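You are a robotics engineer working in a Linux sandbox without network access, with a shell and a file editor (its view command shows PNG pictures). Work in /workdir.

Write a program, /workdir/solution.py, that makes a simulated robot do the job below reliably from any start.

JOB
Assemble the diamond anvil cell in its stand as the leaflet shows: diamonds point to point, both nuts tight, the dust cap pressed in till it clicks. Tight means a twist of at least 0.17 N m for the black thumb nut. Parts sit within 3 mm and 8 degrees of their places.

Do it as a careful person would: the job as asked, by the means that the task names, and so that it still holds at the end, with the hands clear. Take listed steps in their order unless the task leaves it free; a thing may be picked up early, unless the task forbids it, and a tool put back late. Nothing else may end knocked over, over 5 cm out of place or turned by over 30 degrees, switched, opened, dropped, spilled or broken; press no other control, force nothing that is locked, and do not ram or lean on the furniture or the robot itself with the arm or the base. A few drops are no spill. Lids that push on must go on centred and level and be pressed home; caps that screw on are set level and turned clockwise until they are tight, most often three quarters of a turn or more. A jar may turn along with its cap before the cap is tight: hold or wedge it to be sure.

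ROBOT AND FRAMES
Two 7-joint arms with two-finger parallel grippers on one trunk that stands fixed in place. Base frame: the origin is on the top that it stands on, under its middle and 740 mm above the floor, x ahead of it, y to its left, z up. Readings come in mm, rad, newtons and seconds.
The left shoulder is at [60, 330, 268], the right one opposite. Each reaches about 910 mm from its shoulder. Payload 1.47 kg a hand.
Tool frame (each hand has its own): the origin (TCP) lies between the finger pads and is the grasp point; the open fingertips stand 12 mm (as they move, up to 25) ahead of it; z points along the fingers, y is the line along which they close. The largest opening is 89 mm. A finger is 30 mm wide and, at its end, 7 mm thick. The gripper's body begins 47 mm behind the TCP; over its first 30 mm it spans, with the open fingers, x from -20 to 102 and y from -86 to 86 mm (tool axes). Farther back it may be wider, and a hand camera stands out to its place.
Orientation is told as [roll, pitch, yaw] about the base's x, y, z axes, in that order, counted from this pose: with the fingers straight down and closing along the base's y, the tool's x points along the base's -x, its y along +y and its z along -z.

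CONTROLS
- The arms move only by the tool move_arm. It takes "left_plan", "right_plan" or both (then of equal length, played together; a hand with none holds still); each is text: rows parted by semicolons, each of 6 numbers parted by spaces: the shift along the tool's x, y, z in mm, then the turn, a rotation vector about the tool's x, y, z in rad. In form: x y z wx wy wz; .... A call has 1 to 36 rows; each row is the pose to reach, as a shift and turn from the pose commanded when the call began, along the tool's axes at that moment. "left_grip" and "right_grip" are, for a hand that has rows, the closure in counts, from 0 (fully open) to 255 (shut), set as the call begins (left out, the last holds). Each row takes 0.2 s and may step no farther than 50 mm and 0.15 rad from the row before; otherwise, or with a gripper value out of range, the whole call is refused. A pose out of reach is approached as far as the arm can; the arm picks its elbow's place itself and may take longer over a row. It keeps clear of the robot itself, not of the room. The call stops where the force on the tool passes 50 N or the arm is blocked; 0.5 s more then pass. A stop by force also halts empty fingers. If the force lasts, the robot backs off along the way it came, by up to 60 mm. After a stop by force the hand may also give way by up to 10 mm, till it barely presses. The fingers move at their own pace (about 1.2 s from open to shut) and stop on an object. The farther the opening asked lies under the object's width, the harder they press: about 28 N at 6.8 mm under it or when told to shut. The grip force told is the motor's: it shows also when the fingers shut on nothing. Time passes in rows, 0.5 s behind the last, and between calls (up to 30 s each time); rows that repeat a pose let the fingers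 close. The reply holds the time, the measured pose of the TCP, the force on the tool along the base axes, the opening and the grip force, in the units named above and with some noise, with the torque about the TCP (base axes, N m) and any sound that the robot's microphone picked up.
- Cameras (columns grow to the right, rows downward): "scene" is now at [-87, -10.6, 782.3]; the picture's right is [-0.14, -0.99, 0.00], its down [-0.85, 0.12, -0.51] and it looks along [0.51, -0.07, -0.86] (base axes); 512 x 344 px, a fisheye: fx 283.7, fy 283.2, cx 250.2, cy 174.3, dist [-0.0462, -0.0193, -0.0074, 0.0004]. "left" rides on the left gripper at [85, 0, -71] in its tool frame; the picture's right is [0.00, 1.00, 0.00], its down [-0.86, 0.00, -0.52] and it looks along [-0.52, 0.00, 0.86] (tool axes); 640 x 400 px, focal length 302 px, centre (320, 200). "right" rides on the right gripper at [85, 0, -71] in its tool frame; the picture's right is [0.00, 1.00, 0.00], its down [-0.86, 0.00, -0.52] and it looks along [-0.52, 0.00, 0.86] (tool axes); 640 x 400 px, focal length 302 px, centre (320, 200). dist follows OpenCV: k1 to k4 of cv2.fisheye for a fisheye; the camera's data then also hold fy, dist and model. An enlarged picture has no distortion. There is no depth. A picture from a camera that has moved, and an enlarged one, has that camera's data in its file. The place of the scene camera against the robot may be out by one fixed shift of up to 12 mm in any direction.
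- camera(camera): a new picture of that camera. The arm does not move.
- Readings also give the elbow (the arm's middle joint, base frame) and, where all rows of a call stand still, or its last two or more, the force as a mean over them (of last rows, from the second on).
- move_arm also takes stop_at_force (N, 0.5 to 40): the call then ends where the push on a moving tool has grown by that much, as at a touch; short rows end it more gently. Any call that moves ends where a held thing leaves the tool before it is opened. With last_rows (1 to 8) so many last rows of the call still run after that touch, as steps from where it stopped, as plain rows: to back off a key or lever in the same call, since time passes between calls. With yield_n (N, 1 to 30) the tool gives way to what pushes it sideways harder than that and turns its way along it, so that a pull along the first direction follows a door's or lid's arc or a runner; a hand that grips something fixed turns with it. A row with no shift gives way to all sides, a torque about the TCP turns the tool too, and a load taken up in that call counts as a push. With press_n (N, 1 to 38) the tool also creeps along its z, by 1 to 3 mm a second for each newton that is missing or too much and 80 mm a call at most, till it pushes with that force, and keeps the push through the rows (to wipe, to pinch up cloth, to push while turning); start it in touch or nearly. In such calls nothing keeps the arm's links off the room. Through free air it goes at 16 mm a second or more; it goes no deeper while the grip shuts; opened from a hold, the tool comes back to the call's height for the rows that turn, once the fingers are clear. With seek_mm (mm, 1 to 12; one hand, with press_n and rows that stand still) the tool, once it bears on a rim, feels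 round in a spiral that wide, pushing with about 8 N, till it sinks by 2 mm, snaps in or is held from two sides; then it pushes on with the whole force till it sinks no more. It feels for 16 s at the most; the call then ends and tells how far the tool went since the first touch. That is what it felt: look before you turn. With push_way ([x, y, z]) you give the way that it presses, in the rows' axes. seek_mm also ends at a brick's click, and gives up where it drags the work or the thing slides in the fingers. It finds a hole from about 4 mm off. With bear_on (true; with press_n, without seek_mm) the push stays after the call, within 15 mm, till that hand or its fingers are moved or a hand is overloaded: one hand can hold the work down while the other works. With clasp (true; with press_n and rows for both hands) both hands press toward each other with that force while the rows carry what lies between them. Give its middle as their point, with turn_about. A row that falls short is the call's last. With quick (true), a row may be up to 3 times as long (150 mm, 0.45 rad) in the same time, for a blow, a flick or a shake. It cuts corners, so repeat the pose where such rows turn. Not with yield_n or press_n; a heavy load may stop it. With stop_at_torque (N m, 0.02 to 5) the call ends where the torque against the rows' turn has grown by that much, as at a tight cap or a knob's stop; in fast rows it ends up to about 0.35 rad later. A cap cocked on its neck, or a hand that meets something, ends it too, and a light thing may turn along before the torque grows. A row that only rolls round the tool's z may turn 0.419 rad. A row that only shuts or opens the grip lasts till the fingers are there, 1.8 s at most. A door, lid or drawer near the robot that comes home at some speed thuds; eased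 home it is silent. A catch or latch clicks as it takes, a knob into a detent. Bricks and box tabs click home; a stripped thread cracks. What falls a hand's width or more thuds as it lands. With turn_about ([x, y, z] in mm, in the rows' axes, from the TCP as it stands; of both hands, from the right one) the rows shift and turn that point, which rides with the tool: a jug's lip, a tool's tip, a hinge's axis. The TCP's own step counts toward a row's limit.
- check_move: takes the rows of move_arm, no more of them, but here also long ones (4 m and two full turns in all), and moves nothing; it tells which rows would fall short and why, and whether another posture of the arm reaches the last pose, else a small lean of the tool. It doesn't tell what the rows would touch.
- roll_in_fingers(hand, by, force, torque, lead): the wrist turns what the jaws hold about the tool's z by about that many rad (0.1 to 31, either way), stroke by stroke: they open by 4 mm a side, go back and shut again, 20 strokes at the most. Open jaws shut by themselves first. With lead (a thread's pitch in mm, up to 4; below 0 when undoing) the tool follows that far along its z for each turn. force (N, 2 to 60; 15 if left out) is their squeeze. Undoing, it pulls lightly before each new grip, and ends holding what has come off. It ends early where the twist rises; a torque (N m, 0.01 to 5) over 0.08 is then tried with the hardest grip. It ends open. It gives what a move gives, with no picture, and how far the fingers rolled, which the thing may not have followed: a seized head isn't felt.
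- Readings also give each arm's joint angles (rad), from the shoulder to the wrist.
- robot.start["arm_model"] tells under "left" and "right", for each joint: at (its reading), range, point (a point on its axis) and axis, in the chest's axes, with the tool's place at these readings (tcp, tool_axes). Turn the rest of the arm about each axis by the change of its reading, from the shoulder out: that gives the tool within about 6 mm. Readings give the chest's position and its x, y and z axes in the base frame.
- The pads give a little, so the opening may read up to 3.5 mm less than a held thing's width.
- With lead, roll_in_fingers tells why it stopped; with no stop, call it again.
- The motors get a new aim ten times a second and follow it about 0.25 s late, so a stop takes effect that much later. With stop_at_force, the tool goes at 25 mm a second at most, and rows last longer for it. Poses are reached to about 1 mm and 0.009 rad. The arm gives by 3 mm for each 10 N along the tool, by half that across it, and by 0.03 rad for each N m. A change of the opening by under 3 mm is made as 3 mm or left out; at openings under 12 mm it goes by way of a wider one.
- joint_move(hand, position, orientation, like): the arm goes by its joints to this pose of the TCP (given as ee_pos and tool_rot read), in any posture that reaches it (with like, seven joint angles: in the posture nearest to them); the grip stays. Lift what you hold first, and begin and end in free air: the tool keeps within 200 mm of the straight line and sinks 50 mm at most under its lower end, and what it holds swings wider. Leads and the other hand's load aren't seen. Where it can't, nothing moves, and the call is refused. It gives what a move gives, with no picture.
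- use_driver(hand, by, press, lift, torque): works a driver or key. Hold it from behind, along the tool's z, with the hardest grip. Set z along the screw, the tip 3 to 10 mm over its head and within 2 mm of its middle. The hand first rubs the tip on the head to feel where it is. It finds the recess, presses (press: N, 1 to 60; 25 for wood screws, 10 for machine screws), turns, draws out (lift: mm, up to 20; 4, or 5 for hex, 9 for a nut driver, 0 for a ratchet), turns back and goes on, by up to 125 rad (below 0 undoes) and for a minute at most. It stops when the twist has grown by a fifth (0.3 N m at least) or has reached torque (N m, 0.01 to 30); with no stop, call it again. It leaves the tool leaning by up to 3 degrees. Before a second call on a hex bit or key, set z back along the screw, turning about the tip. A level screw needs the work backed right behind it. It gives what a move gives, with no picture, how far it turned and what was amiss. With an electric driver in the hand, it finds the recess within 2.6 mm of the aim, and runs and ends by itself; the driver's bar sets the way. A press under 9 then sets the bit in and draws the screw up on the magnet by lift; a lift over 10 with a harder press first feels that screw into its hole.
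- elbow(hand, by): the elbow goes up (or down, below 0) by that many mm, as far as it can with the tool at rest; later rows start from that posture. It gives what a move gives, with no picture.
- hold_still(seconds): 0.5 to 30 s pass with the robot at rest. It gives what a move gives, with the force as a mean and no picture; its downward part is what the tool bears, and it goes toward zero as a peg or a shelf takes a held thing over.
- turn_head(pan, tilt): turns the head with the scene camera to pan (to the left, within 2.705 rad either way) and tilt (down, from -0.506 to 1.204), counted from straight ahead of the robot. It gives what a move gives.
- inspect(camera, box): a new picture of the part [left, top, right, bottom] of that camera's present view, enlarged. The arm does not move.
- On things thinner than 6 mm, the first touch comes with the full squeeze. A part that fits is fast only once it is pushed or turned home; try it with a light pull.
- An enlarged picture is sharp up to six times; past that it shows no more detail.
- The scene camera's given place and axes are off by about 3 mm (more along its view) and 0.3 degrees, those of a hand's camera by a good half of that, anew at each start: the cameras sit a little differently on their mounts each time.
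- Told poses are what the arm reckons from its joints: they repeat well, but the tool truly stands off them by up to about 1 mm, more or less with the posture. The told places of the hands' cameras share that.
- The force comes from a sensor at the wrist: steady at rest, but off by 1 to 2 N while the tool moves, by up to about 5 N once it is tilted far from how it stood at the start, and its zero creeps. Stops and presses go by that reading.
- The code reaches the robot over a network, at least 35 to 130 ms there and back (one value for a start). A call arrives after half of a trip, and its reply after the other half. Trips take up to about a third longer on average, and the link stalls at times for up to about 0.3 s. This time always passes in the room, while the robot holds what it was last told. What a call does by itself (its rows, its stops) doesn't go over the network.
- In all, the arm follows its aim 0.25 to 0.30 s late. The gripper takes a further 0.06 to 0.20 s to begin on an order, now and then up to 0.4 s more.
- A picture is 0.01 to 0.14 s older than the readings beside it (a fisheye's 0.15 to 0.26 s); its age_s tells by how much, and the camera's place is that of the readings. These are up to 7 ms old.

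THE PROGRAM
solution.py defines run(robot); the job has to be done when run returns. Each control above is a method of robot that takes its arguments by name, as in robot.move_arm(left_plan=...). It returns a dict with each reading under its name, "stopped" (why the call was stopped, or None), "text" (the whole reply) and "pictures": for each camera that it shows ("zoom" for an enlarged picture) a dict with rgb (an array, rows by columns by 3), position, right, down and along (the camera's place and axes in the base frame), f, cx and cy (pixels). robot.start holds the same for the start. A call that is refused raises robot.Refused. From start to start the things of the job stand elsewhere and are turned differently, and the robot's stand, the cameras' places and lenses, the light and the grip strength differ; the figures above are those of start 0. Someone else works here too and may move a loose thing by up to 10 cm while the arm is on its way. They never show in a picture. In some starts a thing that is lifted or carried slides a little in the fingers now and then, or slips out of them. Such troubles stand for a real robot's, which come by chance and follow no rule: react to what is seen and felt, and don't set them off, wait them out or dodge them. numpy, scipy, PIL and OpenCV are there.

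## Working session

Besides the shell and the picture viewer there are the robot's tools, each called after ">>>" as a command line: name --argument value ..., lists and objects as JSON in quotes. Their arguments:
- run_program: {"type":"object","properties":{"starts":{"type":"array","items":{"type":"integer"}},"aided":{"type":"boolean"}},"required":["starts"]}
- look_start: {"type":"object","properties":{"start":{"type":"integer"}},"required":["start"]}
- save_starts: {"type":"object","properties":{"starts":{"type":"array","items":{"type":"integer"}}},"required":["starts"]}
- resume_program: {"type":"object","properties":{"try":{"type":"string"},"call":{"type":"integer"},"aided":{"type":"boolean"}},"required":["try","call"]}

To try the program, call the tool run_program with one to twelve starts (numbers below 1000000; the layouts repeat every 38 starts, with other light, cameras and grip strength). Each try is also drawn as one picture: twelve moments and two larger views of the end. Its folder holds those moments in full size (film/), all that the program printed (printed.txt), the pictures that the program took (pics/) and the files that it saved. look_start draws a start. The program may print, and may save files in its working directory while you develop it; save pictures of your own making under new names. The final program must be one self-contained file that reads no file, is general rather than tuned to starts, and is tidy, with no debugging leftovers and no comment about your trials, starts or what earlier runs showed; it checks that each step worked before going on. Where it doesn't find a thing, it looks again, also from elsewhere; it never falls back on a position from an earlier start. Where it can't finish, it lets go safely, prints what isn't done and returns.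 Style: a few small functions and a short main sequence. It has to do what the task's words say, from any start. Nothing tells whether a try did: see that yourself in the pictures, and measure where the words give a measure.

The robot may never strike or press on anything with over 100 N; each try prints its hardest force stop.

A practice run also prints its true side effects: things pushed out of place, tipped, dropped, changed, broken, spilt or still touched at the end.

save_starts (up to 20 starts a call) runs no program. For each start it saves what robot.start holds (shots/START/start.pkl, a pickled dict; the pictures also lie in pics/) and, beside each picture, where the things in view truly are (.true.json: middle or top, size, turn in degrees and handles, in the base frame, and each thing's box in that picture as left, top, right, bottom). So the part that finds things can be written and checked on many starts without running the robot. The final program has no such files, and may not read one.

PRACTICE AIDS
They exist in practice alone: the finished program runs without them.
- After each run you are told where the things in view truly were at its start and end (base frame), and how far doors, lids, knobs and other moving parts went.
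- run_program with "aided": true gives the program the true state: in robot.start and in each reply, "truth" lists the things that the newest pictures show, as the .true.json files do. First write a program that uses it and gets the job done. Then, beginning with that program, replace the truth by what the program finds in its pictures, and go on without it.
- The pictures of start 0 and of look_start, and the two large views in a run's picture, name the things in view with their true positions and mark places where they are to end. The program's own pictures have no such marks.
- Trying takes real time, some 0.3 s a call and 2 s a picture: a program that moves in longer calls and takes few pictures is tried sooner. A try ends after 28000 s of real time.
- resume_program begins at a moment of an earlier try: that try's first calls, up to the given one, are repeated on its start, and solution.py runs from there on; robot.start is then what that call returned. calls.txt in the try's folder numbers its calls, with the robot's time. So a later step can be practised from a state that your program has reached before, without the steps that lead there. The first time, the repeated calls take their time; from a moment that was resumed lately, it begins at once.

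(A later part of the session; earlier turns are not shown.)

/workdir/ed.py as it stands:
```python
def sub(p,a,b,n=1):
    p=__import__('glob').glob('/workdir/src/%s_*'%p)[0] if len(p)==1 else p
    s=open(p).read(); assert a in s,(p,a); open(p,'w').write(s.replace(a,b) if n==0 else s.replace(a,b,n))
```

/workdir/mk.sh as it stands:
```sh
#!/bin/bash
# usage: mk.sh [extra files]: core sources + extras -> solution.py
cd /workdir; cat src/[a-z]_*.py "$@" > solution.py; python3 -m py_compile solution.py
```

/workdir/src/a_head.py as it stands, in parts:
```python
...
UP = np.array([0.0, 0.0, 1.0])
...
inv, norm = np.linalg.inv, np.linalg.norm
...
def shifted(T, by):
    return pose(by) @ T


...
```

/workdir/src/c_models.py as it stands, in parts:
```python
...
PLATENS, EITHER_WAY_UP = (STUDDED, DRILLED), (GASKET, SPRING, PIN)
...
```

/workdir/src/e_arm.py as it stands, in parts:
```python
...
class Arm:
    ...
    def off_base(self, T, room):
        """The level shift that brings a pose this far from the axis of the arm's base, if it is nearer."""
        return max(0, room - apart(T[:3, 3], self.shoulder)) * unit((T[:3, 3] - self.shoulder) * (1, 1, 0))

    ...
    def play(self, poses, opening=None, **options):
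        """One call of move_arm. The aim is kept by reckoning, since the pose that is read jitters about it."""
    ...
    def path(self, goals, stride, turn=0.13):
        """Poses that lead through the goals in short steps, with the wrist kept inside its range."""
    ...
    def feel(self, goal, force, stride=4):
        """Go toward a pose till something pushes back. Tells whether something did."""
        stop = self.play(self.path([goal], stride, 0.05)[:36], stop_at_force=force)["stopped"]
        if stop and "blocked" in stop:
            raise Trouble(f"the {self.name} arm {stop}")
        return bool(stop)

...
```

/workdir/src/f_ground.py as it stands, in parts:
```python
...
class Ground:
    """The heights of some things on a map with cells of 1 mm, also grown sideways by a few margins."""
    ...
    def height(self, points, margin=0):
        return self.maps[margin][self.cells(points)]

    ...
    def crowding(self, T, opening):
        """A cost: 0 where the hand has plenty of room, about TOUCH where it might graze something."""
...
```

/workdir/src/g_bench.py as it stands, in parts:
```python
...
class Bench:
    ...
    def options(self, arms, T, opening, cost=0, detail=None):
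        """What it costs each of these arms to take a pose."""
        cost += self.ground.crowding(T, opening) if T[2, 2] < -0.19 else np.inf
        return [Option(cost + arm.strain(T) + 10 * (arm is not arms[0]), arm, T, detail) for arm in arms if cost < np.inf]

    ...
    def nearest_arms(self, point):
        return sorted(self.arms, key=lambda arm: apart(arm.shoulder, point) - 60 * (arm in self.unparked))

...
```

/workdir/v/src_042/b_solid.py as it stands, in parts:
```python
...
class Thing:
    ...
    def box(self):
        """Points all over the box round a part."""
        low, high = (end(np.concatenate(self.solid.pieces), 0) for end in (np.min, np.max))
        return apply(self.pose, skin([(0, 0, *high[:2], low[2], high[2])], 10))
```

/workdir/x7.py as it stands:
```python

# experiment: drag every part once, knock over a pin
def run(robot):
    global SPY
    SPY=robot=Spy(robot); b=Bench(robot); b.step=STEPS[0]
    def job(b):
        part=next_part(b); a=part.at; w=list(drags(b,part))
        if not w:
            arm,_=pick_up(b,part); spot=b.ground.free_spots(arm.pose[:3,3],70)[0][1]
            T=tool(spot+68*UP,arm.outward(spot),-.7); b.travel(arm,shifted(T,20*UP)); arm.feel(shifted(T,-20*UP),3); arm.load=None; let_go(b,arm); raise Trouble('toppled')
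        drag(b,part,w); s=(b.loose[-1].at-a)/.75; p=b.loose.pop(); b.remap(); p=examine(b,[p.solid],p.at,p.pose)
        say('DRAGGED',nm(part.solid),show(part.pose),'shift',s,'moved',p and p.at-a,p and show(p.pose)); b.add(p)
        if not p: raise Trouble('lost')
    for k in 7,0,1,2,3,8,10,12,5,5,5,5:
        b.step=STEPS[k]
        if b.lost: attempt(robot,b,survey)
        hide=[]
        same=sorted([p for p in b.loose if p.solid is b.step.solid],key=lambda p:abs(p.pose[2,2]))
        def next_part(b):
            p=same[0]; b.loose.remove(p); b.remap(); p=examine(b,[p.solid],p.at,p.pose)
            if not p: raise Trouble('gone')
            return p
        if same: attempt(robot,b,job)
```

>>> run_program --starts '[126,127,128,129]' --aided true

```text
start 126: the program ran to its end; ended at 784 s after 412 calls; force stops 0; side effects: none; picture: runs/043_start126/film.png
truly, at the start (base frame, mm): blue loading stand middle [261.0, 15.0, 13.0], turned 179.0 degrees; brass rocker middle [224.0, -183.0, 14.0], turned -154.0 degrees; diamond anvil middle [279.0, -245.0, 16.0], turned -179.0 degrees; studded platen middle [321.0, 176.0, 46.0], turned -162.0 degrees; drilled platen middle [191.0, 181.0, 14.0], turned -44.0 degrees; diamond anvil middle [321.0, -198.0, 18.0], turned 95.0 degrees; copper gasket ring middle [206.0, -121.0, 11.0], turned -87.0 degrees; guide pin middle [373.0, -145.0, 38.0], turned 95.0 degrees; blue spring stack middle [309.0, -292.0, 13.0], turned 151.0 degrees; guide pin middle [377.0, -193.0, 38.0], turned 95.0 degrees; blue spring stack middle [434.0, -304.0, 7.0], turned -91.0 degrees; black thumb nut middle [331.0, -123.0, 16.0], turned 0.0 degrees; black thumb nut middle [433.0, -251.0, 8.0],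 turned 53.0 degrees; red dust cap middle [294.0, -334.0, 9.0], turned 94.0 degrees; anvil cell leaflet middle [544.0, 42.0, 133.0], turned -87.0 degrees; anvil board middle [316.0, -222.0, 11.0], turned -85.0 degrees
truly, at the end (base frame, mm): blue loading stand middle [261.0, 15.0, 13.0], turned 179.0 degrees; brass rocker middle [206.0, -201.0, 10.0], turned -153.0 degrees; diamond anvil middle [264.0, -249.0, 16.0], turned 102.0 degrees; studded platen middle [333.0, 169.0, 46.0], turned -164.0 degrees; drilled platen middle [188.0, 194.0, 14.0], turned -29.0 degrees; diamond anvil middle [321.0, -198.0, 18.0], turned 95.0 degrees; copper gasket ring middle [216.0, -103.0, 7.0], turned -74.0 degrees; guide pin middle [400.0, -56.0, 4.0], turned -54.0 degrees; blue spring stack middle [309.0, -292.0, 13.0], turned 151.0 degrees; guide pin middle [377.0, -193.0, 38.0], turned 95.0 degrees; black thumb nut middle [319.0, -136.0, 16.0], turned 0.0 degrees; black thumb nut middle [433.0, -251.0, 8.0], turned 53.0 degrees; red dust cap middle [287.0, -349.0, 9.0], turned 158.0 degrees; anvil cell leaflet middle [557.0, 44.0, 133.0], turned -86.0 degrees; anvil board middle [315.0, -222.0, 11.0], turned -85.0 degrees; blue lab t-shirt middle [448.0, 405.0, 48.0], its own corners (two of the hem, then the upper outer ends) [[431.0, 498.0, 8.0], [467.0, 397.0, 6.0], [311.0, 473.0, 16.0], [501.0, 480.0, 5.0]], the middle of its top edge [425.0, 292.0, 8.0], 12% lying open

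start 127: the program ran to its end; ended at 783 s after 424 calls; force stops 0; side effects: none; picture: runs/043_start127/film.png
truly, at the start (base frame, mm): blue loading stand middle [265.0, -94.0, 13.0], turned 103.0 degrees; diamond anvil middle [250.0, -234.0, 16.0], turned 53.0 degrees; studded platen middle [329.0, 92.0, 46.0], turned 122.0 degrees; drilled platen middle [198.0, 59.0, 14.0], turned 138.0 degrees; diamond anvil middle [274.0, -286.0, 18.0], turned 83.0 degrees; guide pin middle [335.0, -244.0, 38.0], turned 83.0 degrees; blue spring stack middle [316.0, -427.0, 5.0], turned -153.0 degrees; guide pin middle [330.0, -292.0, 38.0], turned 83.0 degrees; blue spring stack middle [330.0, -209.0, 8.0], turned 151.0 degrees; black thumb nut middle [375.0, -335.0, 8.0], turned 78.0 degrees; black thumb nut middle [363.0, -393.0, 9.0], turned -61.0 degrees; anvil cell leaflet middle [538.0, -146.0, 133.0], turned -98.0 degrees; sponge middle [445.0, -657.0, 126.0]; lint-free cloth middle [253.0, -633.0, 111.0], its own corners [[340.0, -707.0, 111.0], [327.0, -550.0, 112.0], [170.0, -561.0, 113.0], [183.0, -717.0, 111.0]], 100% lying open; sponge middle [554.0, -669.0, 126.0]; platen board middle [285.0, 79.0, 4.0], turned -92.0 degrees
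truly, at the end (base frame, mm): blue loading stand middle [265.0, -94.0, 13.0], turned 103.0 degrees; brass rocker middle [188.0, -256.0, 14.0], turned -128.0 degrees; diamond anvil middle [229.0, -247.0, 16.0], turned 53.0 degrees; studded platen middle [323.0, 98.0, 46.0], turned 122.0 degrees; drilled platen middle [198.0, 59.0, 14.0], turned 138.0 degrees; diamond anvil middle [274.0, -286.0, 18.0], turned 83.0 degrees; copper gasket ring middle [209.0, -303.0, 15.0], turned 83.0 degrees; guide pin middle [335.0, -245.0, 38.0], turned 83.0 degrees; guide pin middle [383.0, -63.0, 4.0], turned 133.0 degrees; blue spring stack middle [329.0, -207.0, 7.0], turned 173.0 degrees; anvil cell leaflet middle [539.0, -146.0, 133.0], turned -98.0 degrees; platen board middle [285.0, 79.0, 4.0], turned -92.0 degrees; blue lab t-shirt middle [520.0, 279.0, 48.0], its own corners (two of the hem, then the upper outer ends) [[523.0, 374.0, 8.0], [538.0, 267.0, 6.0], [401.0, 374.0, 16.0], [587.0, 341.0, 5.0]], the middle of its top edge [475.0, 173.0, 8.0], 12% lying open; anvil board middle [263.0, -309.0, 11.0], turned -97.0 degrees; laundry basket middle [497.0, 274.0, 45.0], turned 173.0 degrees

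start 128: the program ran to its end; ended at 765 s after 415 calls; force stops 2, the hardest at 50 N; side effects: none; picture: runs/043_start128/film.png
truly, at the start (base frame, mm): blue loading stand middle [288.0, -163.0, 13.0], turned -10.0 degrees; studded platen middle [363.0, 34.0, 46.0], turned -141.0 degrees; drilled platen middle [197.0, -27.0, 13.0], turned 47.0 degrees; diamond anvil middle [282.0, -324.0, 18.0], turned 84.0 degrees; copper gasket ring middle [178.0, -230.0, 11.0], turned -5.0 degrees; guide pin middle [342.0, -282.0, 38.0], turned 84.0 degrees; blue spring stack middle [385.0, -253.0, 9.0], turned -84.0 degrees; guide pin middle [337.0, -330.0, 38.0], turned 84.0 degrees; blue spring stack middle [360.0, -430.0, 13.0], turned 78.0 degrees; black thumb nut middle [333.0, -378.0, 16.0], turned 84.0 degrees; black thumb nut middle [435.0, -446.0, 8.0], turned 3.0 degrees; anvil cell leaflet middle [562.0, -180.0, 133.0], turned -97.0 degrees; anvil board middle [271.0, -347.0, 11.0], turned -96.0 degrees; platen board middle [308.0, 27.0, 4.0], turned -99.0 degrees; lint-free cloth middle [267.0, -672.0, 111.0], its own corners [[355.0, -745.0, 111.0], [339.0, -588.0, 112.0], [183.0, -601.0, 113.0], [198.0, -757.0, 111.0]], 100% lying open; sponge middle [459.0, -692.0, 126.0]
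truly, at the end (base frame, mm): blue loading stand middle [288.0, -163.0, 13.0], turned -10.0 degrees; brass rocker middle [166.0, -323.0, 10.0], turned -117.0 degrees; diamond anvil middle [237.0, -301.0, 16.0], turned -157.0 degrees; studded platen middle [355.0, 30.0, 46.0], turned -142.0 degrees; drilled platen middle [196.0, -27.0, 13.0], turned 48.0 degrees; diamond anvil middle [282.0, -325.0, 18.0], turned 85.0 degrees; copper gasket ring middle [159.0, -226.0, 7.0], turned 4.0 degrees; guide pin middle [342.0, -282.0, 38.0], turned 84.0 degrees; guide pin middle [121.0, -193.0, 4.0], turned 155.0 degrees; blue spring stack middle [360.0, -430.0, 13.0], turned 78.0 degrees; black thumb nut middle [333.0, -378.0, 16.0], turned 84.0 degrees; black thumb nut middle [412.0, -441.0, 8.0], turned 3.0 degrees; red dust cap middle [214.0, -364.0, 17.0], turned -64.0 degrees; anvil board middle [271.0, -347.0, 11.0], turned -96.0 degrees; platen board middle [308.0, 27.0, 4.0], turned -99.0 degrees; blue lab t-shirt middle [517.0, 245.0, 48.0], its own corners (two of the hem, then the upper outer ends) [[518.0, 339.0, 8.0], [535.0, 233.0, 6.0], [396.0, 337.0, 16.0], [583.0, 308.0, 5.0]], the middle of its top edge [474.0, 138.0, 8.0], 12% lying open

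start 129: the program ran to its end; ended at 733 s after 399 calls; force stops 0; side effects: none; picture: runs/043_start129/film.png
truly, at the start (base frame, mm): blue loading stand middle [310.0, -52.0, 13.0], turned -6.0 degrees; studded platen middle [382.0, 119.0, 46.0], turned 92.0 degrees; drilled platen middle [268.0, 191.0, 13.0], turned 65.0 degrees; diamond anvil middle [314.0, -231.0, 18.0], turned 90.0 degrees; guide pin middle [371.0, -184.0, 38.0], turned 90.0 degrees; blue spring stack middle [401.0, -279.0, 13.0], turned -1.0 degrees; guide pin middle [370.0, -232.0, 38.0], turned 90.0 degrees; blue spring stack middle [340.0, -335.0, 13.0], turned -94.0 degrees; black thumb nut middle [352.0, -293.0, 16.0], turned -24.0 degrees; black thumb nut middle [378.0, -353.0, 16.0], turned 35.0 degrees; anvil cell leaflet middle [591.0, -81.0, 133.0], turned -94.0 degrees; sponge middle [480.0, -601.0, 126.0]; lint-free cloth middle [287.0, -581.0, 111.0], its own corners [[376.0, -654.0, 111.0], [359.0, -497.0, 112.0], [203.0, -511.0, 113.0], [219.0, -667.0, 111.0]], 100% lying open; platen board middle [324.0, 117.0, 4.0], turned -88.0 degrees; sponge middle [589.0, -611.0, 126.0]; blue lab t-shirt middle [535.0, 336.0, 48.0], its own corners (two of the hem, then the upper outer ends) [[536.0, 430.0, 8.0], [553.0, 324.0, 6.0], [413.0, 428.0, 16.0], [601.0, 399.0, 5.0]], the middle of its top edge [492.0, 229.0, 8.0], 12% lying open
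truly, at the end (base frame, mm): blue loading stand middle [310.0, -52.0, 13.0], turned -6.0 degrees; brass rocker middle [177.0, -176.0, 6.0], turned 47.0 degrees; studded platen middle [370.0, 129.0, 46.0], turned 95.0 degrees; drilled platen middle [268.0, 192.0, 13.0], turned 65.0 degrees; copper gasket ring middle [220.0, -255.0, 15.0], turned -126.0 degrees; guide pin middle [122.0, -184.0, 4.0], turned 158.0 degrees; anvil board middle [306.0, -255.0, 11.0], turned -90.0 degrees; blue lab t-shirt middle [535.0, 336.0, 48.0], its own corners (two of the hem, then the upper outer ends) [[536.0, 430.0, 8.0], [553.0, 324.0, 6.0], [413.0, 428.0, 16.0], [601.0, 399.0, 5.0]], the middle of its top edge [492.0, 229.0, 8.0], 12% lying open; laundry basket middle [512.0, 330.0, 45.0], turned 175.0 degrees; platen board middle [324.0, 117.0, 4.0], turned -88.0 degrees; lint-free cloth middle [287.0, -581.0, 111.0], its own corners [[376.0, -654.0, 111.0], [359.0, -497.0, 112.0], [203.0, -511.0, 113.0], [219.0, -667.0, 111.0]], 100% lying open; anvil cell leaflet middle [591.0, -81.0, 133.0], turned -94.0 degrees
```

```bash
cd /workdir && for s in 126 127 128 129; do echo "## $s"; grep "DRAGGED\|^!!\|press_n" runs/043_start$s/log.txt | sed "s/move_arm {'press_n': 10}//" | cut -c1-170; done; grep -B12 -A3 "50 N\|passed" runs/043_start128/log.txt | cut -c1-260 | head -50
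```

```text
## 126
      #151  [180.0, 191.3, 44.2] F [1.4, -1.5, 9.3] w 0.0 {}
DRAGGED DRILLED [191.1 181.    8.4] t10 h-173 shift [-17.  17.   0.] moved [-3.1 12.9 -0.8] [187.9 193.9   7.6] t9 h-173
      #169  [341.6, 162.8, 43.8] F [-4.7, 0.8, 10.9] w 0.0 {}
DRAGGED STUDDED [320.1 175.7   8. ] t0 h18 shift [ 20.8 -12.    0. ] moved [11.9 -6.6  0.1] [332.  169.1   8.1] t0 h15
      #189  [214.3, -193.5, 45.3] F [1.9, 3.6, 10.6] w 0.0 {}
DRAGGED ROCKER [ 223.6 -183.6   14. ] t0 h-1 shift [-17. -17.   0.] moved [-17.4 -17.4  -3.1] [ 206.2 -201.    10.9] t35 h-175
      #207  [259.8, -249.6, 51.0] F [0.1, -0.4, 11.0] w 0.0 {}
DRAGGED ANVIL [ 278.9 -245.    14.8] t0 h0 shift [-23.2  -6.2   0. ] moved [-13.9  -4.5   1.3] [ 265.  -249.6   16.1] t90 h-168
      #225  [218.3, -99.5, 38.0] F [-1.5, -2.6, 9.7] w 0.0 {}
DRAGGED GASKET [ 205.6 -121.2   10.8] t157 h-72 shift [12.  20.8  0. ] moved [10.5 17.9 -3.9] [ 216.1 -103.3    6.9] t180 h179
      #244  [457.3, -303.7, 32.3] F [-0.2, 0.1, -0.4] w 0.0 {}
DRAGGED SPRING [ 433.2 -303.9    7. ] t90 h-1 shift [24.  0.  0.] moved None None
!! spring stack: lost
      #283  [318.8, -137.2, 47.1] F [4.0, 3.1, 9.7] w 0.0 {}
DRAGGED NUT [ 330.5 -124.    15.4] t2 h-1 shift [-17. -17.   0.] moved [-11.9 -12.2   0.4] [ 318.6 -136.2   15.7] t0 h-1
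      #302  [287.6, -350.0, 45.7] F [-0.2, -0.7, 10.1] w 0.0 {}
DRAGGED CAP [ 294.1 -333.8    9.5] t0 h0 shift [-12.  -20.8   0. ] moved [ -7.2 -15.2  -0.4] [ 286.9 -349.     9.1] t90 h-112
!! guide pin: toppled
      #368  [410.6, -60.4, 31.8] F [3.5, 0.2, 9.7] w 0.0 {}
DRAGGED PIN [411.5 -39.3   4.2] t90 h-145 shift [ -6.2 -23.2   0. ] moved [ -8.2 -21.1  -0.7] [403.3 -60.4   3.6] t90 h-145
      #386  [411.2, -37.5, 31.6] F [-1.6, -3.7, 11.8] w 0.0 {}
DRAGGED PIN [403.4 -60.3   3.8] t90 h-145 shift [ 6.2 23.2  0. ] moved [ 6.8 21.9  0.3] [410.2 -38.4   4.1] t90 h-144
      #404  [408.9, -59.0, 31.8] F [3.1, 1.0, 9.8] w 0.0 {}
DRAGGED PIN [410.1 -38.4   4.2] t90 h-144 shift [ -6.2 -23.2   0. ] moved [-10.8 -17.7  -1. ] [399.3 -56.1   3.3] t89 h-144
## 127
      #151  [189.4, 74.3, 44.1] F [3.2, -4.3, 10.1] w 0.0 {}
DRAGGED DRILLED [198.3  59.3   8.4] t0 h138 shift [-12.   20.8   0. ] moved [-0.1  0.4 -0.5] [198.2  59.7   7.9] t0 h138
      #170  [316.9, 103.6, 44.0] F [3.6, -3.8, 11.5] w 0.0 {}
DRAGGED STUDDED [329.1  91.7   8. ] t0 h122 shift [-17.  17.   0.] moved [-6.   6.1  0.2] [323.1  97.7   8.3] t0 h122
      #190  [197.2, -249.7, 45.6] F [3.6, 1.0, 9.8] w 0.0 {'right hand out of reach, approached as far as the arm can': "row 9 (row 9: the arm would meet the robot's body
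DRAGGED ROCKER [ 196.1 -251.5   14.4] t0 h-1 shift [-20.8 -12.    0. ] moved [-7.9 -4.4  0. ] [ 188.2 -255.9   14.5] t1 h-2
      #210  [239.4, -241.1, 47.3] F [5.5, 1.1, 10.9] w 0.0 {}
DRAGGED ANVIL [ 250.1 -234.8   15. ] t0 h-0 shift [-20.8 -12.    0. ] moved [-20.5 -12.1   0.4] [ 229.7 -246.9   15.4] t0 h-1
      #229  [217.6, -301.4, 48.3] F [1.3, -2.3, 14.8] w 0.0 {'right hand out of reach, approached as far as the arm can': "row 9 (row 9: the arm would meet the robot's bo
DRAGGED GASKET [ 216.  -303.    15.4] t0 h0 shift [-23.2   6.2   0. ] moved [-6.9  0.4 -0.3] [ 209.1 -302.6   15.1] t180 h-180
      #247  [345.0, -184.5, 30.0] F [-0.1, 0.0, -0.4] w 0.0 {}
DRAGGED SPRING [ 330.5 -209.5    8.8] t43 h87 shift [12.  20.8  0. ] moved None None
!! spring stack: lost
      #285  [388.3, -394.6, 39.6] F [-4.2, -1.0, 11.3] w 0.0 {}
DRAGGED NUT [ 363.3 -394.     9.1] t11 h-6 shift [24.  0.  0.] moved [23.8 -0.6 -0.9] [ 387.1 -394.6    8.2] t1 h0
!! dust cap: there is no room for the hand
!! guide pin: toppled
      #380  [383.5, -62.6, 32.0] F [-2.8, -2.6, 11.4] w 0.0 {}
DRAGGED PIN [365.4 -79.9   4.3] t90 h-139 shift [17. 17.  0.] moved [17.4 16.4 -0.3] [382.8 -63.6   4. ] t90 h-138
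      #398  [370.2, -77.4, 32.0] F [1.9, 1.9, 9.6] w 0.0 {}
DRAGGED PIN [382.8 -63.5   4.3] t90 h-138 shift [-17. -17.   0.] moved [-16.2 -17.5   0.2] [366.6 -81.    4.5] t90 h42
      #416  [384.4, -64.2, 32.1] F [-2.3, -2.5, 9.7] w 0.0 {}
DRAGGED PIN [366.5 -81.1   4. ] t90 h-138 shift [17. 17.  0.] moved [16.6 17.1  0.1] [383.1 -64.    4.1] t90 h-138
## 128
      #152  [187.3, -41.4, 42.1] F [-0.6, 4.7, 9.5] w 0.0 {}
DRAGGED DRILLED [197.4 -25.8   6.7] t9 h-133 shift [-12.  -20.8   0. ] moved [-0.4 -0.2 -0. ] [196.9 -26.    6.7] t8 h-132
      #170  [345.7, 25.7, 44.8] F [1.2, -0.7, 13.7] w 0.0 {}
DRAGGED STUDDED [363.6  34.6   7.6] t0 h39 shift [-20.8 -12.    0. ] moved [-8.4 -4.2  0.4] [355.2  30.3   7.9] t0 h38
!! brass rocker: there is no room for the hand
      #216  [282.6, -313.0, 50.5] F [0.5, 0.2, 0.3] w 0.0 {'stopped': 'stopped in row 9 (right hand): the force on the tool passed its limit at 50 N (the readings are fro
DRAGGED ANVIL [ 282.4 -324.6   18.7] t178 h-180 shift [ 0. 24.  0.] moved None None
!! diamond anvil: lost
      #255  [160.8, -229.9, 40.7] F [1.6, -0.2, 7.7] w 0.0 {}
DRAGGED GASKET [ 178.3 -230.3   10.5] t23 h120 shift [-24.   0.   0.] moved [-19.4   4.8  -3.7] [ 158.9 -225.5    6.7] t180 h-178
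      #277  [392.6, -245.5, 39.5] F [-0.3, -0.2, 1.4] w 0.0 {'stopped': 'stopped in row 11 (right hand): the force on the tool passed its limit at 50 N (the readings are 
DRAGGED SPRING [ 385.2 -252.9    8.2] t40 h51 shift [17. 17.  0.] moved [ 8.2  4.1 -0.7] [ 393.3 -248.9    7.5] t90 h41
      #296  [417.4, -441.1, 39.8] F [3.8, -0.7, 9.2] w 0.0 {}
DRAGGED NUT [ 435.9 -446.4    7.6] t0 h-0 shift [-23.2   6.2   0. ] moved [-22.9   5.1  -0.1] [ 413.  -441.3    7.5] t0 h-0
      #315  [208.7, -364.3, 54.0] F [-0.3, 0.0, 12.3] w 0.0 {'right hand out of reach, approached as far as the arm can': "row 15 (row 15: the arm would meet the robot's 
DRAGGED CAP [ 221.6 -367.7   16.9] t1 h-0 shift [-23.2   6.2   0. ] moved [-7.4  3.4 -0.2] [ 214.2 -364.3   16.7] t49 h158
!! guide pin: toppled
      #383  [130.1, -176.8, 33.9] F [1.6, 2.1, 9.8] w 0.0 {}
DRAGGED PIN [ 137.7 -164.4    4. ] t90 h65 shift [-12.  -20.8   0. ] moved [-12.  -20.2  -0.3] [ 125.7 -184.6    3.7] t90 h-115
      #401  [125.2, -183.6, 34.1] F [1.2, 2.7, 12.6] w 0.0 {'right hand out of reach, approached as far as the arm can': "row 9 (row 9: the arm would meet the robot's bod
DRAGGED PIN [ 125.6 -184.6    3.6] t90 h-115 shift [-12.  -20.8   0. ] moved [-4.4 -7.6 -0. ] [ 121.2 -192.2    3.5] t90 h-115
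!! guide pin: there is no room for the hand
## 129
      #151  [255.9, 204.9, 42.4] F [2.5, -1.5, 11.3] w 0.0 {}
DRAGGED DRILLED [268.2 190.8   7. ] t7 h90 shift [-17.  17.   0.] moved [-0.1  0.3  0.2] [268.1 191.1   7.2] t7 h89
      #170  [367.8, 127.3, 44.4] F [6.0, -3.6, 10.2] w 0.0 {}
DRAGGED STUDDED [382.5 119.5   8.6] t0 h92 shift [-20.8  12.    0. ] moved [-12.1  10.2  -0. ] [370.4 129.7   8.5] t0 h95
      #191  [180.9, -167.9, 37.1] F [1.0, 2.9, 8.7] w 0.0 {}
DRAGGED ROCKER [ 187.8 -155.     6.8] t0 h0 shift [-12.  -20.8   0. ] moved [-11.5 -21.   -0.5] [ 176.3 -176.     6.2] t0 h1
      #209  [301.4, -246.0, 50.3] F [0.8, 5.6, 11.7] w 0.0 {}
DRAGGED ANVIL [ 313.7 -231.4   19.1] t180 h-180 shift [-17. -17.   0.] moved [-1.8 -2.1  1.1] [ 312.  -233.4   20.2] t173 h-138
      #228  [220.6, -255.5, 48.2] F [4.4, 3.2, 9.5] w 0.0 {}
DRAGGED GASKET [ 231.9 -248.8   15.4] t0 h0 shift [-20.8 -12.    0. ] moved [-12.1  -6.4  -0.1] [ 219.8 -255.3   15.3] t180 h-179
      #247  [330.2, -346.9, 42.3] F [3.9, 5.6, 9.0] w 0.0 {}
DRAGGED SPRING [ 338.7 -335.4   13. ] t0 h-0 shift [-17. -17.   0.] moved [-10.9 -13.1  -0.2] [ 327.8 -348.6   12.8] t0 h0
      #266  [400.2, -353.4, 46.8] F [-7.1, 0.6, 11.2] w 0.0 {}
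DRAGGED NUT [ 377.3 -353.    15.5] t1 h0 shift [24.  0.  0.] moved [18.6 -0.6  0.7] [ 395.9 -353.6   16.2] t1 h-1
      #285  [192.9, -347.8, 49.9] F [-0.4, 0.8, 0.3] w 0.0 {'stopped': "stopped in row 16 (right hand): the arm was blocked (arm near the robot's body); the commanded pos
DRAGGED CAP [ 208.9 -347.5   17.8] t1 h-0 shift [-24.   0.   0.] moved [-11.3  -0.6  -6.5] [ 197.6 -348.    11.3] t106 h-177
!! guide pin: toppled
      #354  [143.3, -133.0, 33.3] F [0.5, 2.1, 10.2] w 0.0 {}
DRAGGED PIN [ 151.2 -120.5    4.4] t90 h-113 shift [-12.  -20.8   0. ] moved [-11.2 -20.4  -0.1] [ 140.  -140.9    4.3] t90 h67
      #373  [133.0, -152.7, 33.4] F [0.9, 2.2, 12.4] w 0.0 {}
DRAGGED PIN [ 140.1 -140.8    4.1] t90 h-113 shift [-12.  -20.8   0. ] moved [-11.3 -20.2  -0.3] [ 128.8 -161.     3.8] t90 h-112
      #391  [125.1, -174.9, 33.3] F [0.6, 3.4, 10.0] w 0.0 {}
DRAGGED PIN [ 128.8 -161.     3.6] t90 h-112 shift [ -6.2 -23.2   0. ] moved [ -6.8 -23.    1.5] [ 122.  -184.     5.2] t90 h-113
  examine k18 [348.   25.6   7.6] -> STUDDED [355.2  30.3   7.9] t0 h38 err [ 0.3  0.3 -0.1] true t0 | STUDDED:461/0.84 STUDDED:461/0.84 STUDDED:30/0.38x STUDDED:461/0.84
DRAGGED STUDDED [363.6  34.6   7.6] t0 h39 shift [-20.8 -12.    0. ] moved [-8.4 -4.2  0.4] [355.2  30.3   7.9] t0 h38
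== step job ROCKER call 179 t 321.7 real 334 cpu 71
  examine k19 [ 166.7 -323.1   10.4] -> ROCKER [ 166.7 -323.1   10.1] t36 h175 err [ 0.7 -0.1  0.1] true t36 | ROCKER:158/0.81 ROCKER:155/0.81
!! brass rocker: there is no room for the hand
-- survey ANVIL call 185 t 332.5 real 342 cpu 72
look round k20
  examine k21 [ 166 -324    7] -> ROCKER [ 166.8 -323.2   10.2] t36 h175 err [ 0.8 -0.2  0.2] true t36 | CAP:16/0.44x ROCKER:170/0.86 GASKET:16/0.39x SPRING:22/0.84x NUT:3/0.36x ANVIL:14/0.42x
== step job ANVIL call 205 t 370.6 real 375 cpu 80
  examine k22 [ 282.2 -324.3   19.1] -> ANVIL [ 282.4 -324.6   18.7] t178 h-180 err [ 0.5 -0.6 -0.3] true t180 | ANVIL:53/0.59 ANVIL:48/0.57
    drag right cost -0.2 [ 282.4 -319.7   50. ] lean [-11.5   0. ] yaw -90  0s
      #215 move_arm {'stop_at_force': 3} [282.9, -319.4, 51.6] F [0.1, 0.8, 0.8] w 0.0 {'stopped': 'touch'}
      #216 move_arm {'press_n': 10} [282.6, -313.0, 50.5] F [0.5, 0.2, 0.3] w 0.0 {'stopped': 'stopped in row 9 (right hand): the force on the tool passed its limit at 50 N (the readings are from after the stop); the commanded pose is now the measured one'}
  examine k23 [ 282.4 -306.6   18.7] -> None | ANVIL:-13/0.29x ANVIL:-55/0.10x
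DRAGGED ANVIL [ 282.4 -324.6   18.7] t178 h-180 shift [ 0. 24.  0.] moved None None
!! diamond anvil: lost
--
  examine k25 [ 282 -324   14] -> ANVIL [ 282.5 -324.9   19.3] t180 h180 err [0.5 0.1 0.3] true t180 | CAP:20/0.44x ROCKER:11/0.39x GASKET:-8/0.33x SPRING:-11/0.31x NUT:-19/0.31x ANVIL:121/0.91
== step job GASKET call 244 t 444.7 real 450 cpu 92
  examine k26 [ 178.2 -230.1   10.5] -> GASKET [ 178.3 -230.3   10.5] t23 h120 err [ 0.3 -0.3 -0.5] true t23 | GASKET:296/0.79 GASKET:293/0.78
    drag right cost 9.0 [ 183.2 -230.3   45.6] lean [ 0.  11.5] yaw 180  0s
      #254 move_arm {'stop_at_force': 3} [183.0, -229.5, 47.0] F [0.4, -0.2, 0.0] w 0.0 {'stopped': 'touch'}
      #255 move_arm {'press_n': 10} [160.8, -229.9, 40.7] F [1.6, -0.2, 7.7] w 0.0 {}
  examine k27 [ 160.3 -230.3   10.5] -> GASKET [ 158.9 -225.5    6.7] t180 h-178 err [-0.1  0.5 -0.3] true t0 | GASKET:284/0.76 GASKET:-36/0.30x
DRAGGED GASKET [ 178.3 -230.3   10.5] t23 h120 shift [-24.   0.   0.] moved [-19.4   4.8  -3.7] [ 158.9 -225.5    6.7] t180 h-178
== step job SPRING call 267 t 486.7 real 494 cpu 95
  examine k28 [ 385.6 -252.9    8.8] -> SPRING [ 385.2 -252.9    8.2] t40 h51 err [ 0.2  0.1 -0.8] true t41 | SPRING:128/0.78 SPRING:126/0.78
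    drag right cost 13.1 [ 385.2 -252.9   41.3] lean [0. 0.] yaw -135  0s
      #276 move_arm {'stop_at_force': 3} [385.6, -252.8, 41.7] F [0.3, -0.3, 1.8] w 0.0 {'stopped': 'touch'}
      #277 move_arm {'press_n': 10} [392.6, -245.5, 39.5] F [-0.3, -0.2, 1.4] w 0.0 {'stopped': 'stopped in row 11 (right hand): the force on the tool passed its limit at 50 N (the readings are from after the stop); the commanded pose is now the measured one'}
  examine k29 [ 397.9 -240.2    8.2] -> SPRING [ 393.3 -248.9    7.5] t90 h41 err [0.3 0.1 0.5] true t90 | SPRING:124/0.89 SPRING:-40/0.22x
DRAGGED SPRING [ 385.2 -252.9    8.2] t40 h51 shift [17. 17.  0.] moved [ 8.2  4.1 -0.7] [ 393.3 -248.9    7.5] t90 h41
== step job NUT call 285 t 515.8 real 524 cpu 98
```

```bash
cd /workdir && export OMP_NUM_THREADS=1 OPENBLAS_NUM_THREADS=1; grep -A14 "spring stack: lost" runs/043_start12[67]/log.txt | grep "SPRING \[" | cut -c1-130; python3 - <<'E'
from ed import sub
sub('g','self.first_views, self.spent_grasps, self.examined, self.missed_at = [], [], [], np.inf','self.first_views, self.spent_grasps, self.examined, self.misses = [], [], [], []')
sub('i','    bench.missed_at = part.at\n','    bench.misses.append(part.at)\n')
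sub('i','''    bench.missed_at = np.inf
    if direct:''','''    bench.misses = []
    if direct:''')
sub('i','''    box, top = part.box(), Ground([part]).height(part.at)
''','''    box, top, arms = part.box(), Ground([part]).height(part.at), bench.nearest_arms(part.at)
''')
sub('i','''        cost = 200 * hindered + 40 * hemmed + bench.ground.crowding(shifted(T, shift), 0)
        yield from bench.options(bench.nearest_arms(part.at), T, 0, cost, shift)
''','''        cramped = bench.ground.crowding(shifted(T, shift), 0) + norm(arms[0].off_base(shifted(T, shift), 150))
        yield from bench.options(arms, T, 0, 200 * hindered + 40 * hemmed + cramped, shift)
''')
sub('i','''    """Draw a part toward the open with the fingertips pressed on it. One that rolls goes half as far as they do."""
    bench.missed_at = np.inf
''','''    """Draw a part toward the open with the fingertips pressed on it."""
    bench.misses = []
''')
sub('i','''    stroke = arm.path([shifted(arm.aim, shift)], 2)
    arm.play([arm.aim] * 4 + stroke + stroke[-1:] * 2, press_n=10, push_way=list(-arm.aim[2, :3]))
''','''    arm.play([shifted(arm.aim, -(25 if part.solid in PLATENS else 5) * GIVE * UP)] * 2)
    arm.feel(shifted(arm.aim, shift), 18)
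''')
sub('e','WIDE_OPEN = 88.7\n','WIDE_OPEN = 88.7\nGIVE = 0.3  # mm for each newton along the tool\n')
sub('j','norm(part.at - bench.missed_at) < 8 and','sum(norm(part.at - at) < 8 for at in bench.misses) > 1 and')
E
sed -i 's/for k in 7,0,1,2,3,8,10,12,5,5,5,5:/for k in 7,7,0,2,8,5,5:/' x7.py; ./mk.sh devlib.py x7.py;  python3 smoke.py
```

```text
runs/043_start126/log.txt-  examine k28 [ 432 -302    7] -> SPRING [ 431.9 -303.4    5. ] t0 h-0 err [-0.1 -0.4 -0. ] true t180 | 
runs/043_start127/log.txt-  examine k28 [ 328 -208    7] -> SPRING [ 329.  -207.3    7.6] t90 h83 err [-0.  -0.3  0.6] true t90 | 
long lines [] 1559
done 13 3 39s
```

>>> run_program --starts '[126,127,128,129]' --aided true

```text
start 126: the program ran to its end; ended at 596 s after 325 calls; force stops 0; side effects: none; picture: runs/044_start126/film.png
truly, at the start (base frame, mm): blue loading stand middle [261.0, 15.0, 13.0], turned 179.0 degrees; brass rocker middle [224.0, -183.0, 14.0], turned -154.0 degrees; diamond anvil middle [279.0, -245.0, 16.0], turned -179.0 degrees; studded platen middle [321.0, 176.0, 46.0], turned -162.0 degrees; drilled platen middle [191.0, 181.0, 14.0], turned -44.0 degrees; diamond anvil middle [321.0, -198.0, 18.0], turned 95.0 degrees; copper gasket ring middle [206.0, -121.0, 11.0], turned -87.0 degrees; guide pin middle [373.0, -145.0, 38.0], turned 95.0 degrees; blue spring stack middle [309.0, -292.0, 13.0], turned 151.0 degrees; guide pin middle [377.0, -193.0, 38.0], turned 95.0 degrees; blue spring stack middle [434.0, -304.0, 7.0], turned -91.0 degrees; black thumb nut middle [331.0, -123.0, 16.0], turned 0.0 degrees; black thumb nut middle [433.0, -251.0, 8.0], turned 53.0 degrees; red dust cap middle [294.0, -334.0,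 9.0], turned 94.0 degrees; anvil cell leaflet middle [544.0, 42.0, 133.0], turned -87.0 degrees; anvil board middle [316.0, -222.0, 11.0], turned -85.0 degrees
truly, at the end (base frame, mm): blue loading stand middle [261.0, 15.0, 13.0], turned 179.0 degrees; brass rocker middle [224.0, -183.0, 14.0], turned -154.0 degrees; diamond anvil middle [291.0, -174.0, 16.0], turned 174.0 degrees; studded platen middle [321.0, 176.0, 46.0], turned -162.0 degrees; drilled platen middle [198.0, 191.0, 14.0], turned -32.0 degrees; diamond anvil middle [321.0, -198.0, 18.0], turned 95.0 degrees; copper gasket ring middle [206.0, -121.0, 11.0], turned -87.0 degrees; guide pin middle [399.0, -65.0, 4.0], turned 125.0 degrees; blue spring stack middle [309.0, -292.0, 13.0], turned 151.0 degrees; guide pin middle [377.0, -193.0, 38.0], turned 95.0 degrees; blue spring stack middle [445.0, -304.0, 5.0], turned -126.0 degrees; black thumb nut middle [331.0, -123.0, 16.0], turned 0.0 degrees; black thumb nut middle [433.0, -251.0, 8.0], turned 53.0 degrees; red dust cap middle [294.0, -334.0, 9.0], turned 94.0 degrees; anvil cell leaflet middle [557.0, 44.0, 133.0], turned -86.0 degrees; anvil board middle [316.0, -222.0, 11.0], turned -85.0 degrees

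start 127: the program ran to its end; ended at 586 s after 328 calls; force stops 0; side effects: none; picture: runs/044_start127/film.png
truly, at the start (base frame, mm): blue loading stand middle [265.0, -94.0, 13.0], turned 103.0 degrees; diamond anvil middle [250.0, -234.0, 16.0], turned 53.0 degrees; studded platen middle [329.0, 92.0, 46.0], turned 122.0 degrees; drilled platen middle [198.0, 59.0, 14.0], turned 138.0 degrees; diamond anvil middle [274.0, -286.0, 18.0], turned 83.0 degrees; guide pin middle [335.0, -244.0, 38.0], turned 83.0 degrees; blue spring stack middle [316.0, -427.0, 5.0], turned -153.0 degrees; guide pin middle [330.0, -292.0, 38.0], turned 83.0 degrees; blue spring stack middle [330.0, -209.0, 8.0], turned 151.0 degrees; black thumb nut middle [375.0, -335.0, 8.0], turned 78.0 degrees; black thumb nut middle [363.0, -393.0, 9.0], turned -61.0 degrees; anvil cell leaflet middle [538.0, -146.0, 133.0], turned -98.0 degrees; sponge middle [445.0, -657.0, 126.0]; lint-free cloth middle [253.0, -633.0, 111.0], its own corners [[340.0, -707.0, 111.0], [327.0, -550.0, 112.0], [170.0, -561.0, 113.0], [183.0, -717.0, 111.0]], 100% lying open; sponge middle [554.0, -669.0, 126.0]; platen board middle [285.0, 79.0, 4.0], turned -92.0 degrees
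truly, at the end (base frame, mm): blue loading stand middle [265.0, -94.0, 13.0], turned 103.0 degrees; diamond anvil middle [234.0, -251.0, 16.0], turned 56.0 degrees; studded platen middle [323.0, 99.0, 46.0], turned 122.0 degrees; drilled platen middle [198.0, 59.0, 14.0], turned 138.0 degrees; diamond anvil middle [274.0, -286.0, 18.0], turned 83.0 degrees; copper gasket ring middle [216.0, -303.0, 15.0], turned 83.0 degrees; guide pin middle [335.0, -244.0, 38.0], turned 83.0 degrees; guide pin middle [379.0, -62.0, 4.0], turned 132.0 degrees; blue spring stack middle [331.0, -209.0, 8.0], turned 152.0 degrees; black thumb nut middle [375.0, -335.0, 8.0], turned 78.0 degrees; black thumb nut middle [363.0, -393.0, 9.0], turned -61.0 degrees; anvil cell leaflet middle [540.0, -147.0, 133.0], turned -98.0 degrees; platen board middle [285.0, 79.0, 4.0], turned -92.0 degrees; blue lab t-shirt middle [520.0, 279.0, 48.0], its own corners (two of the hem, then the upper outer ends) [[523.0, 374.0, 8.0], [538.0, 267.0, 6.0], [401.0, 374.0, 16.0], [587.0, 341.0, 5.0]], the middle of its top edge [475.0, 173.0, 8.0], 12% lying open; laundry basket middle [497.0, 274.0, 45.0], turned 173.0 degrees; anvil board middle [264.0, -309.0, 11.0], turned -97.0 degrees

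start 128: the program ran to its end; ended at 540 s after 306 calls; force stops 2, the hardest at 50 N; side effects: none; picture: runs/044_start128/film.png
truly, at the start (base frame, mm): blue loading stand middle [288.0, -163.0, 13.0], turned -10.0 degrees; studded platen middle [363.0, 34.0, 46.0], turned -141.0 degrees; drilled platen middle [197.0, -27.0, 13.0], turned 47.0 degrees; diamond anvil middle [282.0, -324.0, 18.0], turned 84.0 degrees; copper gasket ring middle [178.0, -230.0, 11.0], turned -5.0 degrees; guide pin middle [342.0, -282.0, 38.0], turned 84.0 degrees; blue spring stack middle [385.0, -253.0, 9.0], turned -84.0 degrees; guide pin middle [337.0, -330.0, 38.0], turned 84.0 degrees; blue spring stack middle [360.0, -430.0, 13.0], turned 78.0 degrees; black thumb nut middle [333.0, -378.0, 16.0], turned 84.0 degrees; black thumb nut middle [435.0, -446.0, 8.0], turned 3.0 degrees; anvil cell leaflet middle [562.0, -180.0, 133.0], turned -97.0 degrees; anvil board middle [271.0, -347.0, 11.0], turned -96.0 degrees; platen board middle [308.0, 27.0, 4.0], turned -99.0 degrees; lint-free cloth middle [267.0, -672.0, 111.0], its own corners [[355.0, -745.0, 111.0], [339.0, -588.0, 112.0], [183.0, -601.0, 113.0], [198.0, -757.0, 111.0]], 100% lying open; sponge middle [459.0, -692.0, 126.0]
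truly, at the end (base frame, mm): blue loading stand middle [288.0, -163.0, 13.0], turned -10.0 degrees; brass rocker middle [166.0, -323.0, 10.0], turned -117.0 degrees; diamond anvil middle [237.0, -301.0, 16.0], turned -157.0 degrees; studded platen middle [356.0, 30.0, 46.0], turned -142.0 degrees; drilled platen middle [196.0, -27.0, 13.0], turned 47.0 degrees; diamond anvil middle [270.0, -310.0, 16.0], turned 38.0 degrees; copper gasket ring middle [178.0, -230.0, 11.0], turned -5.0 degrees; guide pin middle [127.0, -186.0, 4.0], turned 155.0 degrees; blue spring stack middle [392.0, -248.0, 7.0], turned -40.0 degrees; guide pin middle [337.0, -330.0, 38.0], turned 84.0 degrees; red dust cap middle [221.0, -368.0, 17.0], turned -59.0 degrees; anvil board middle [271.0, -347.0, 11.0], turned -96.0 degrees; platen board middle [308.0, 27.0, 4.0], turned -99.0 degrees; blue lab t-shirt middle [517.0, 245.0, 48.0], its own corners (two of the hem, then the upper outer ends) [[518.0, 339.0, 8.0], [535.0, 233.0, 6.0], [396.0, 337.0, 16.0], [583.0, 308.0, 5.0]], the middle of its top edge [474.0, 138.0, 8.0], 12% lying open; laundry basket middle [494.0, 239.0, 45.0], turned 174.0 degrees; anvil cell leaflet middle [562.0, -180.0, 133.0], turned -97.0 degrees

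start 129: the program ran to its end; ended at 581 s after 326 calls; force stops 0; side effects: none; picture: runs/044_start129/film.png
truly, at the start (base frame, mm): blue loading stand middle [310.0, -52.0, 13.0], turned -6.0 degrees; studded platen middle [382.0, 119.0, 46.0], turned 92.0 degrees; drilled platen middle [268.0, 191.0, 13.0], turned 65.0 degrees; diamond anvil middle [314.0, -231.0, 18.0], turned 90.0 degrees; guide pin middle [371.0, -184.0, 38.0], turned 90.0 degrees; blue spring stack middle [401.0, -279.0, 13.0], turned -1.0 degrees; guide pin middle [370.0, -232.0, 38.0], turned 90.0 degrees; blue spring stack middle [340.0, -335.0, 13.0], turned -94.0 degrees; black thumb nut middle [352.0, -293.0, 16.0], turned -24.0 degrees; black thumb nut middle [378.0, -353.0, 16.0], turned 35.0 degrees; anvil cell leaflet middle [591.0, -81.0, 133.0], turned -94.0 degrees; sponge middle [480.0, -601.0, 126.0]; lint-free cloth middle [287.0, -581.0, 111.0], its own corners [[376.0, -654.0, 111.0], [359.0, -497.0, 112.0], [203.0, -511.0, 113.0], [219.0, -667.0, 111.0]], 100% lying open; platen board middle [324.0, 117.0, 4.0], turned -88.0 degrees; sponge middle [589.0, -611.0, 126.0]; blue lab t-shirt middle [535.0, 336.0, 48.0], its own corners (two of the hem, then the upper outer ends) [[536.0, 430.0, 8.0], [553.0, 324.0, 6.0], [413.0, 428.0, 16.0], [601.0, 399.0, 5.0]], the middle of its top edge [492.0, 229.0, 8.0], 12% lying open
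truly, at the end (base frame, mm): blue loading stand middle [310.0, -52.0, 13.0], turned -6.0 degrees; brass rocker middle [188.0, -155.0, 6.0], turned 47.0 degrees; diamond anvil middle [280.0, -218.0, 16.0], turned -13.0 degrees; studded platen middle [380.0, 121.0, 46.0], turned 95.0 degrees; drilled platen middle [268.0, 192.0, 13.0], turned 65.0 degrees; diamond anvil middle [315.0, -231.0, 18.0], turned 89.0 degrees; copper gasket ring middle [232.0, -248.0, 15.0], turned -126.0 degrees; guide pin middle [148.0, -119.0, 4.0], turned 158.0 degrees; blue spring stack middle [401.0, -279.0, 13.0], turned -1.0 degrees; blue spring stack middle [334.0, -343.0, 13.0], turned -95.0 degrees; black thumb nut middle [352.0, -294.0, 16.0], turned -24.0 degrees; black thumb nut middle [378.0, -353.0, 16.0], turned 35.0 degrees; red dust cap middle [209.0, -347.0, 17.0], turned 167.0 degrees; anvil board middle [306.0, -255.0, 11.0], turned -91.0 degrees; blue lab t-shirt middle [535.0, 336.0, 48.0], its own corners (two of the hem, then the upper outer ends) [[536.0, 430.0, 8.0], [553.0, 324.0, 6.0], [413.0, 428.0, 16.0], [601.0, 399.0, 5.0]], the middle of its top edge [492.0, 229.0, 8.0], 12% lying open; laundry basket middle [512.0, 330.0, 45.0], turned 175.0 degrees
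```

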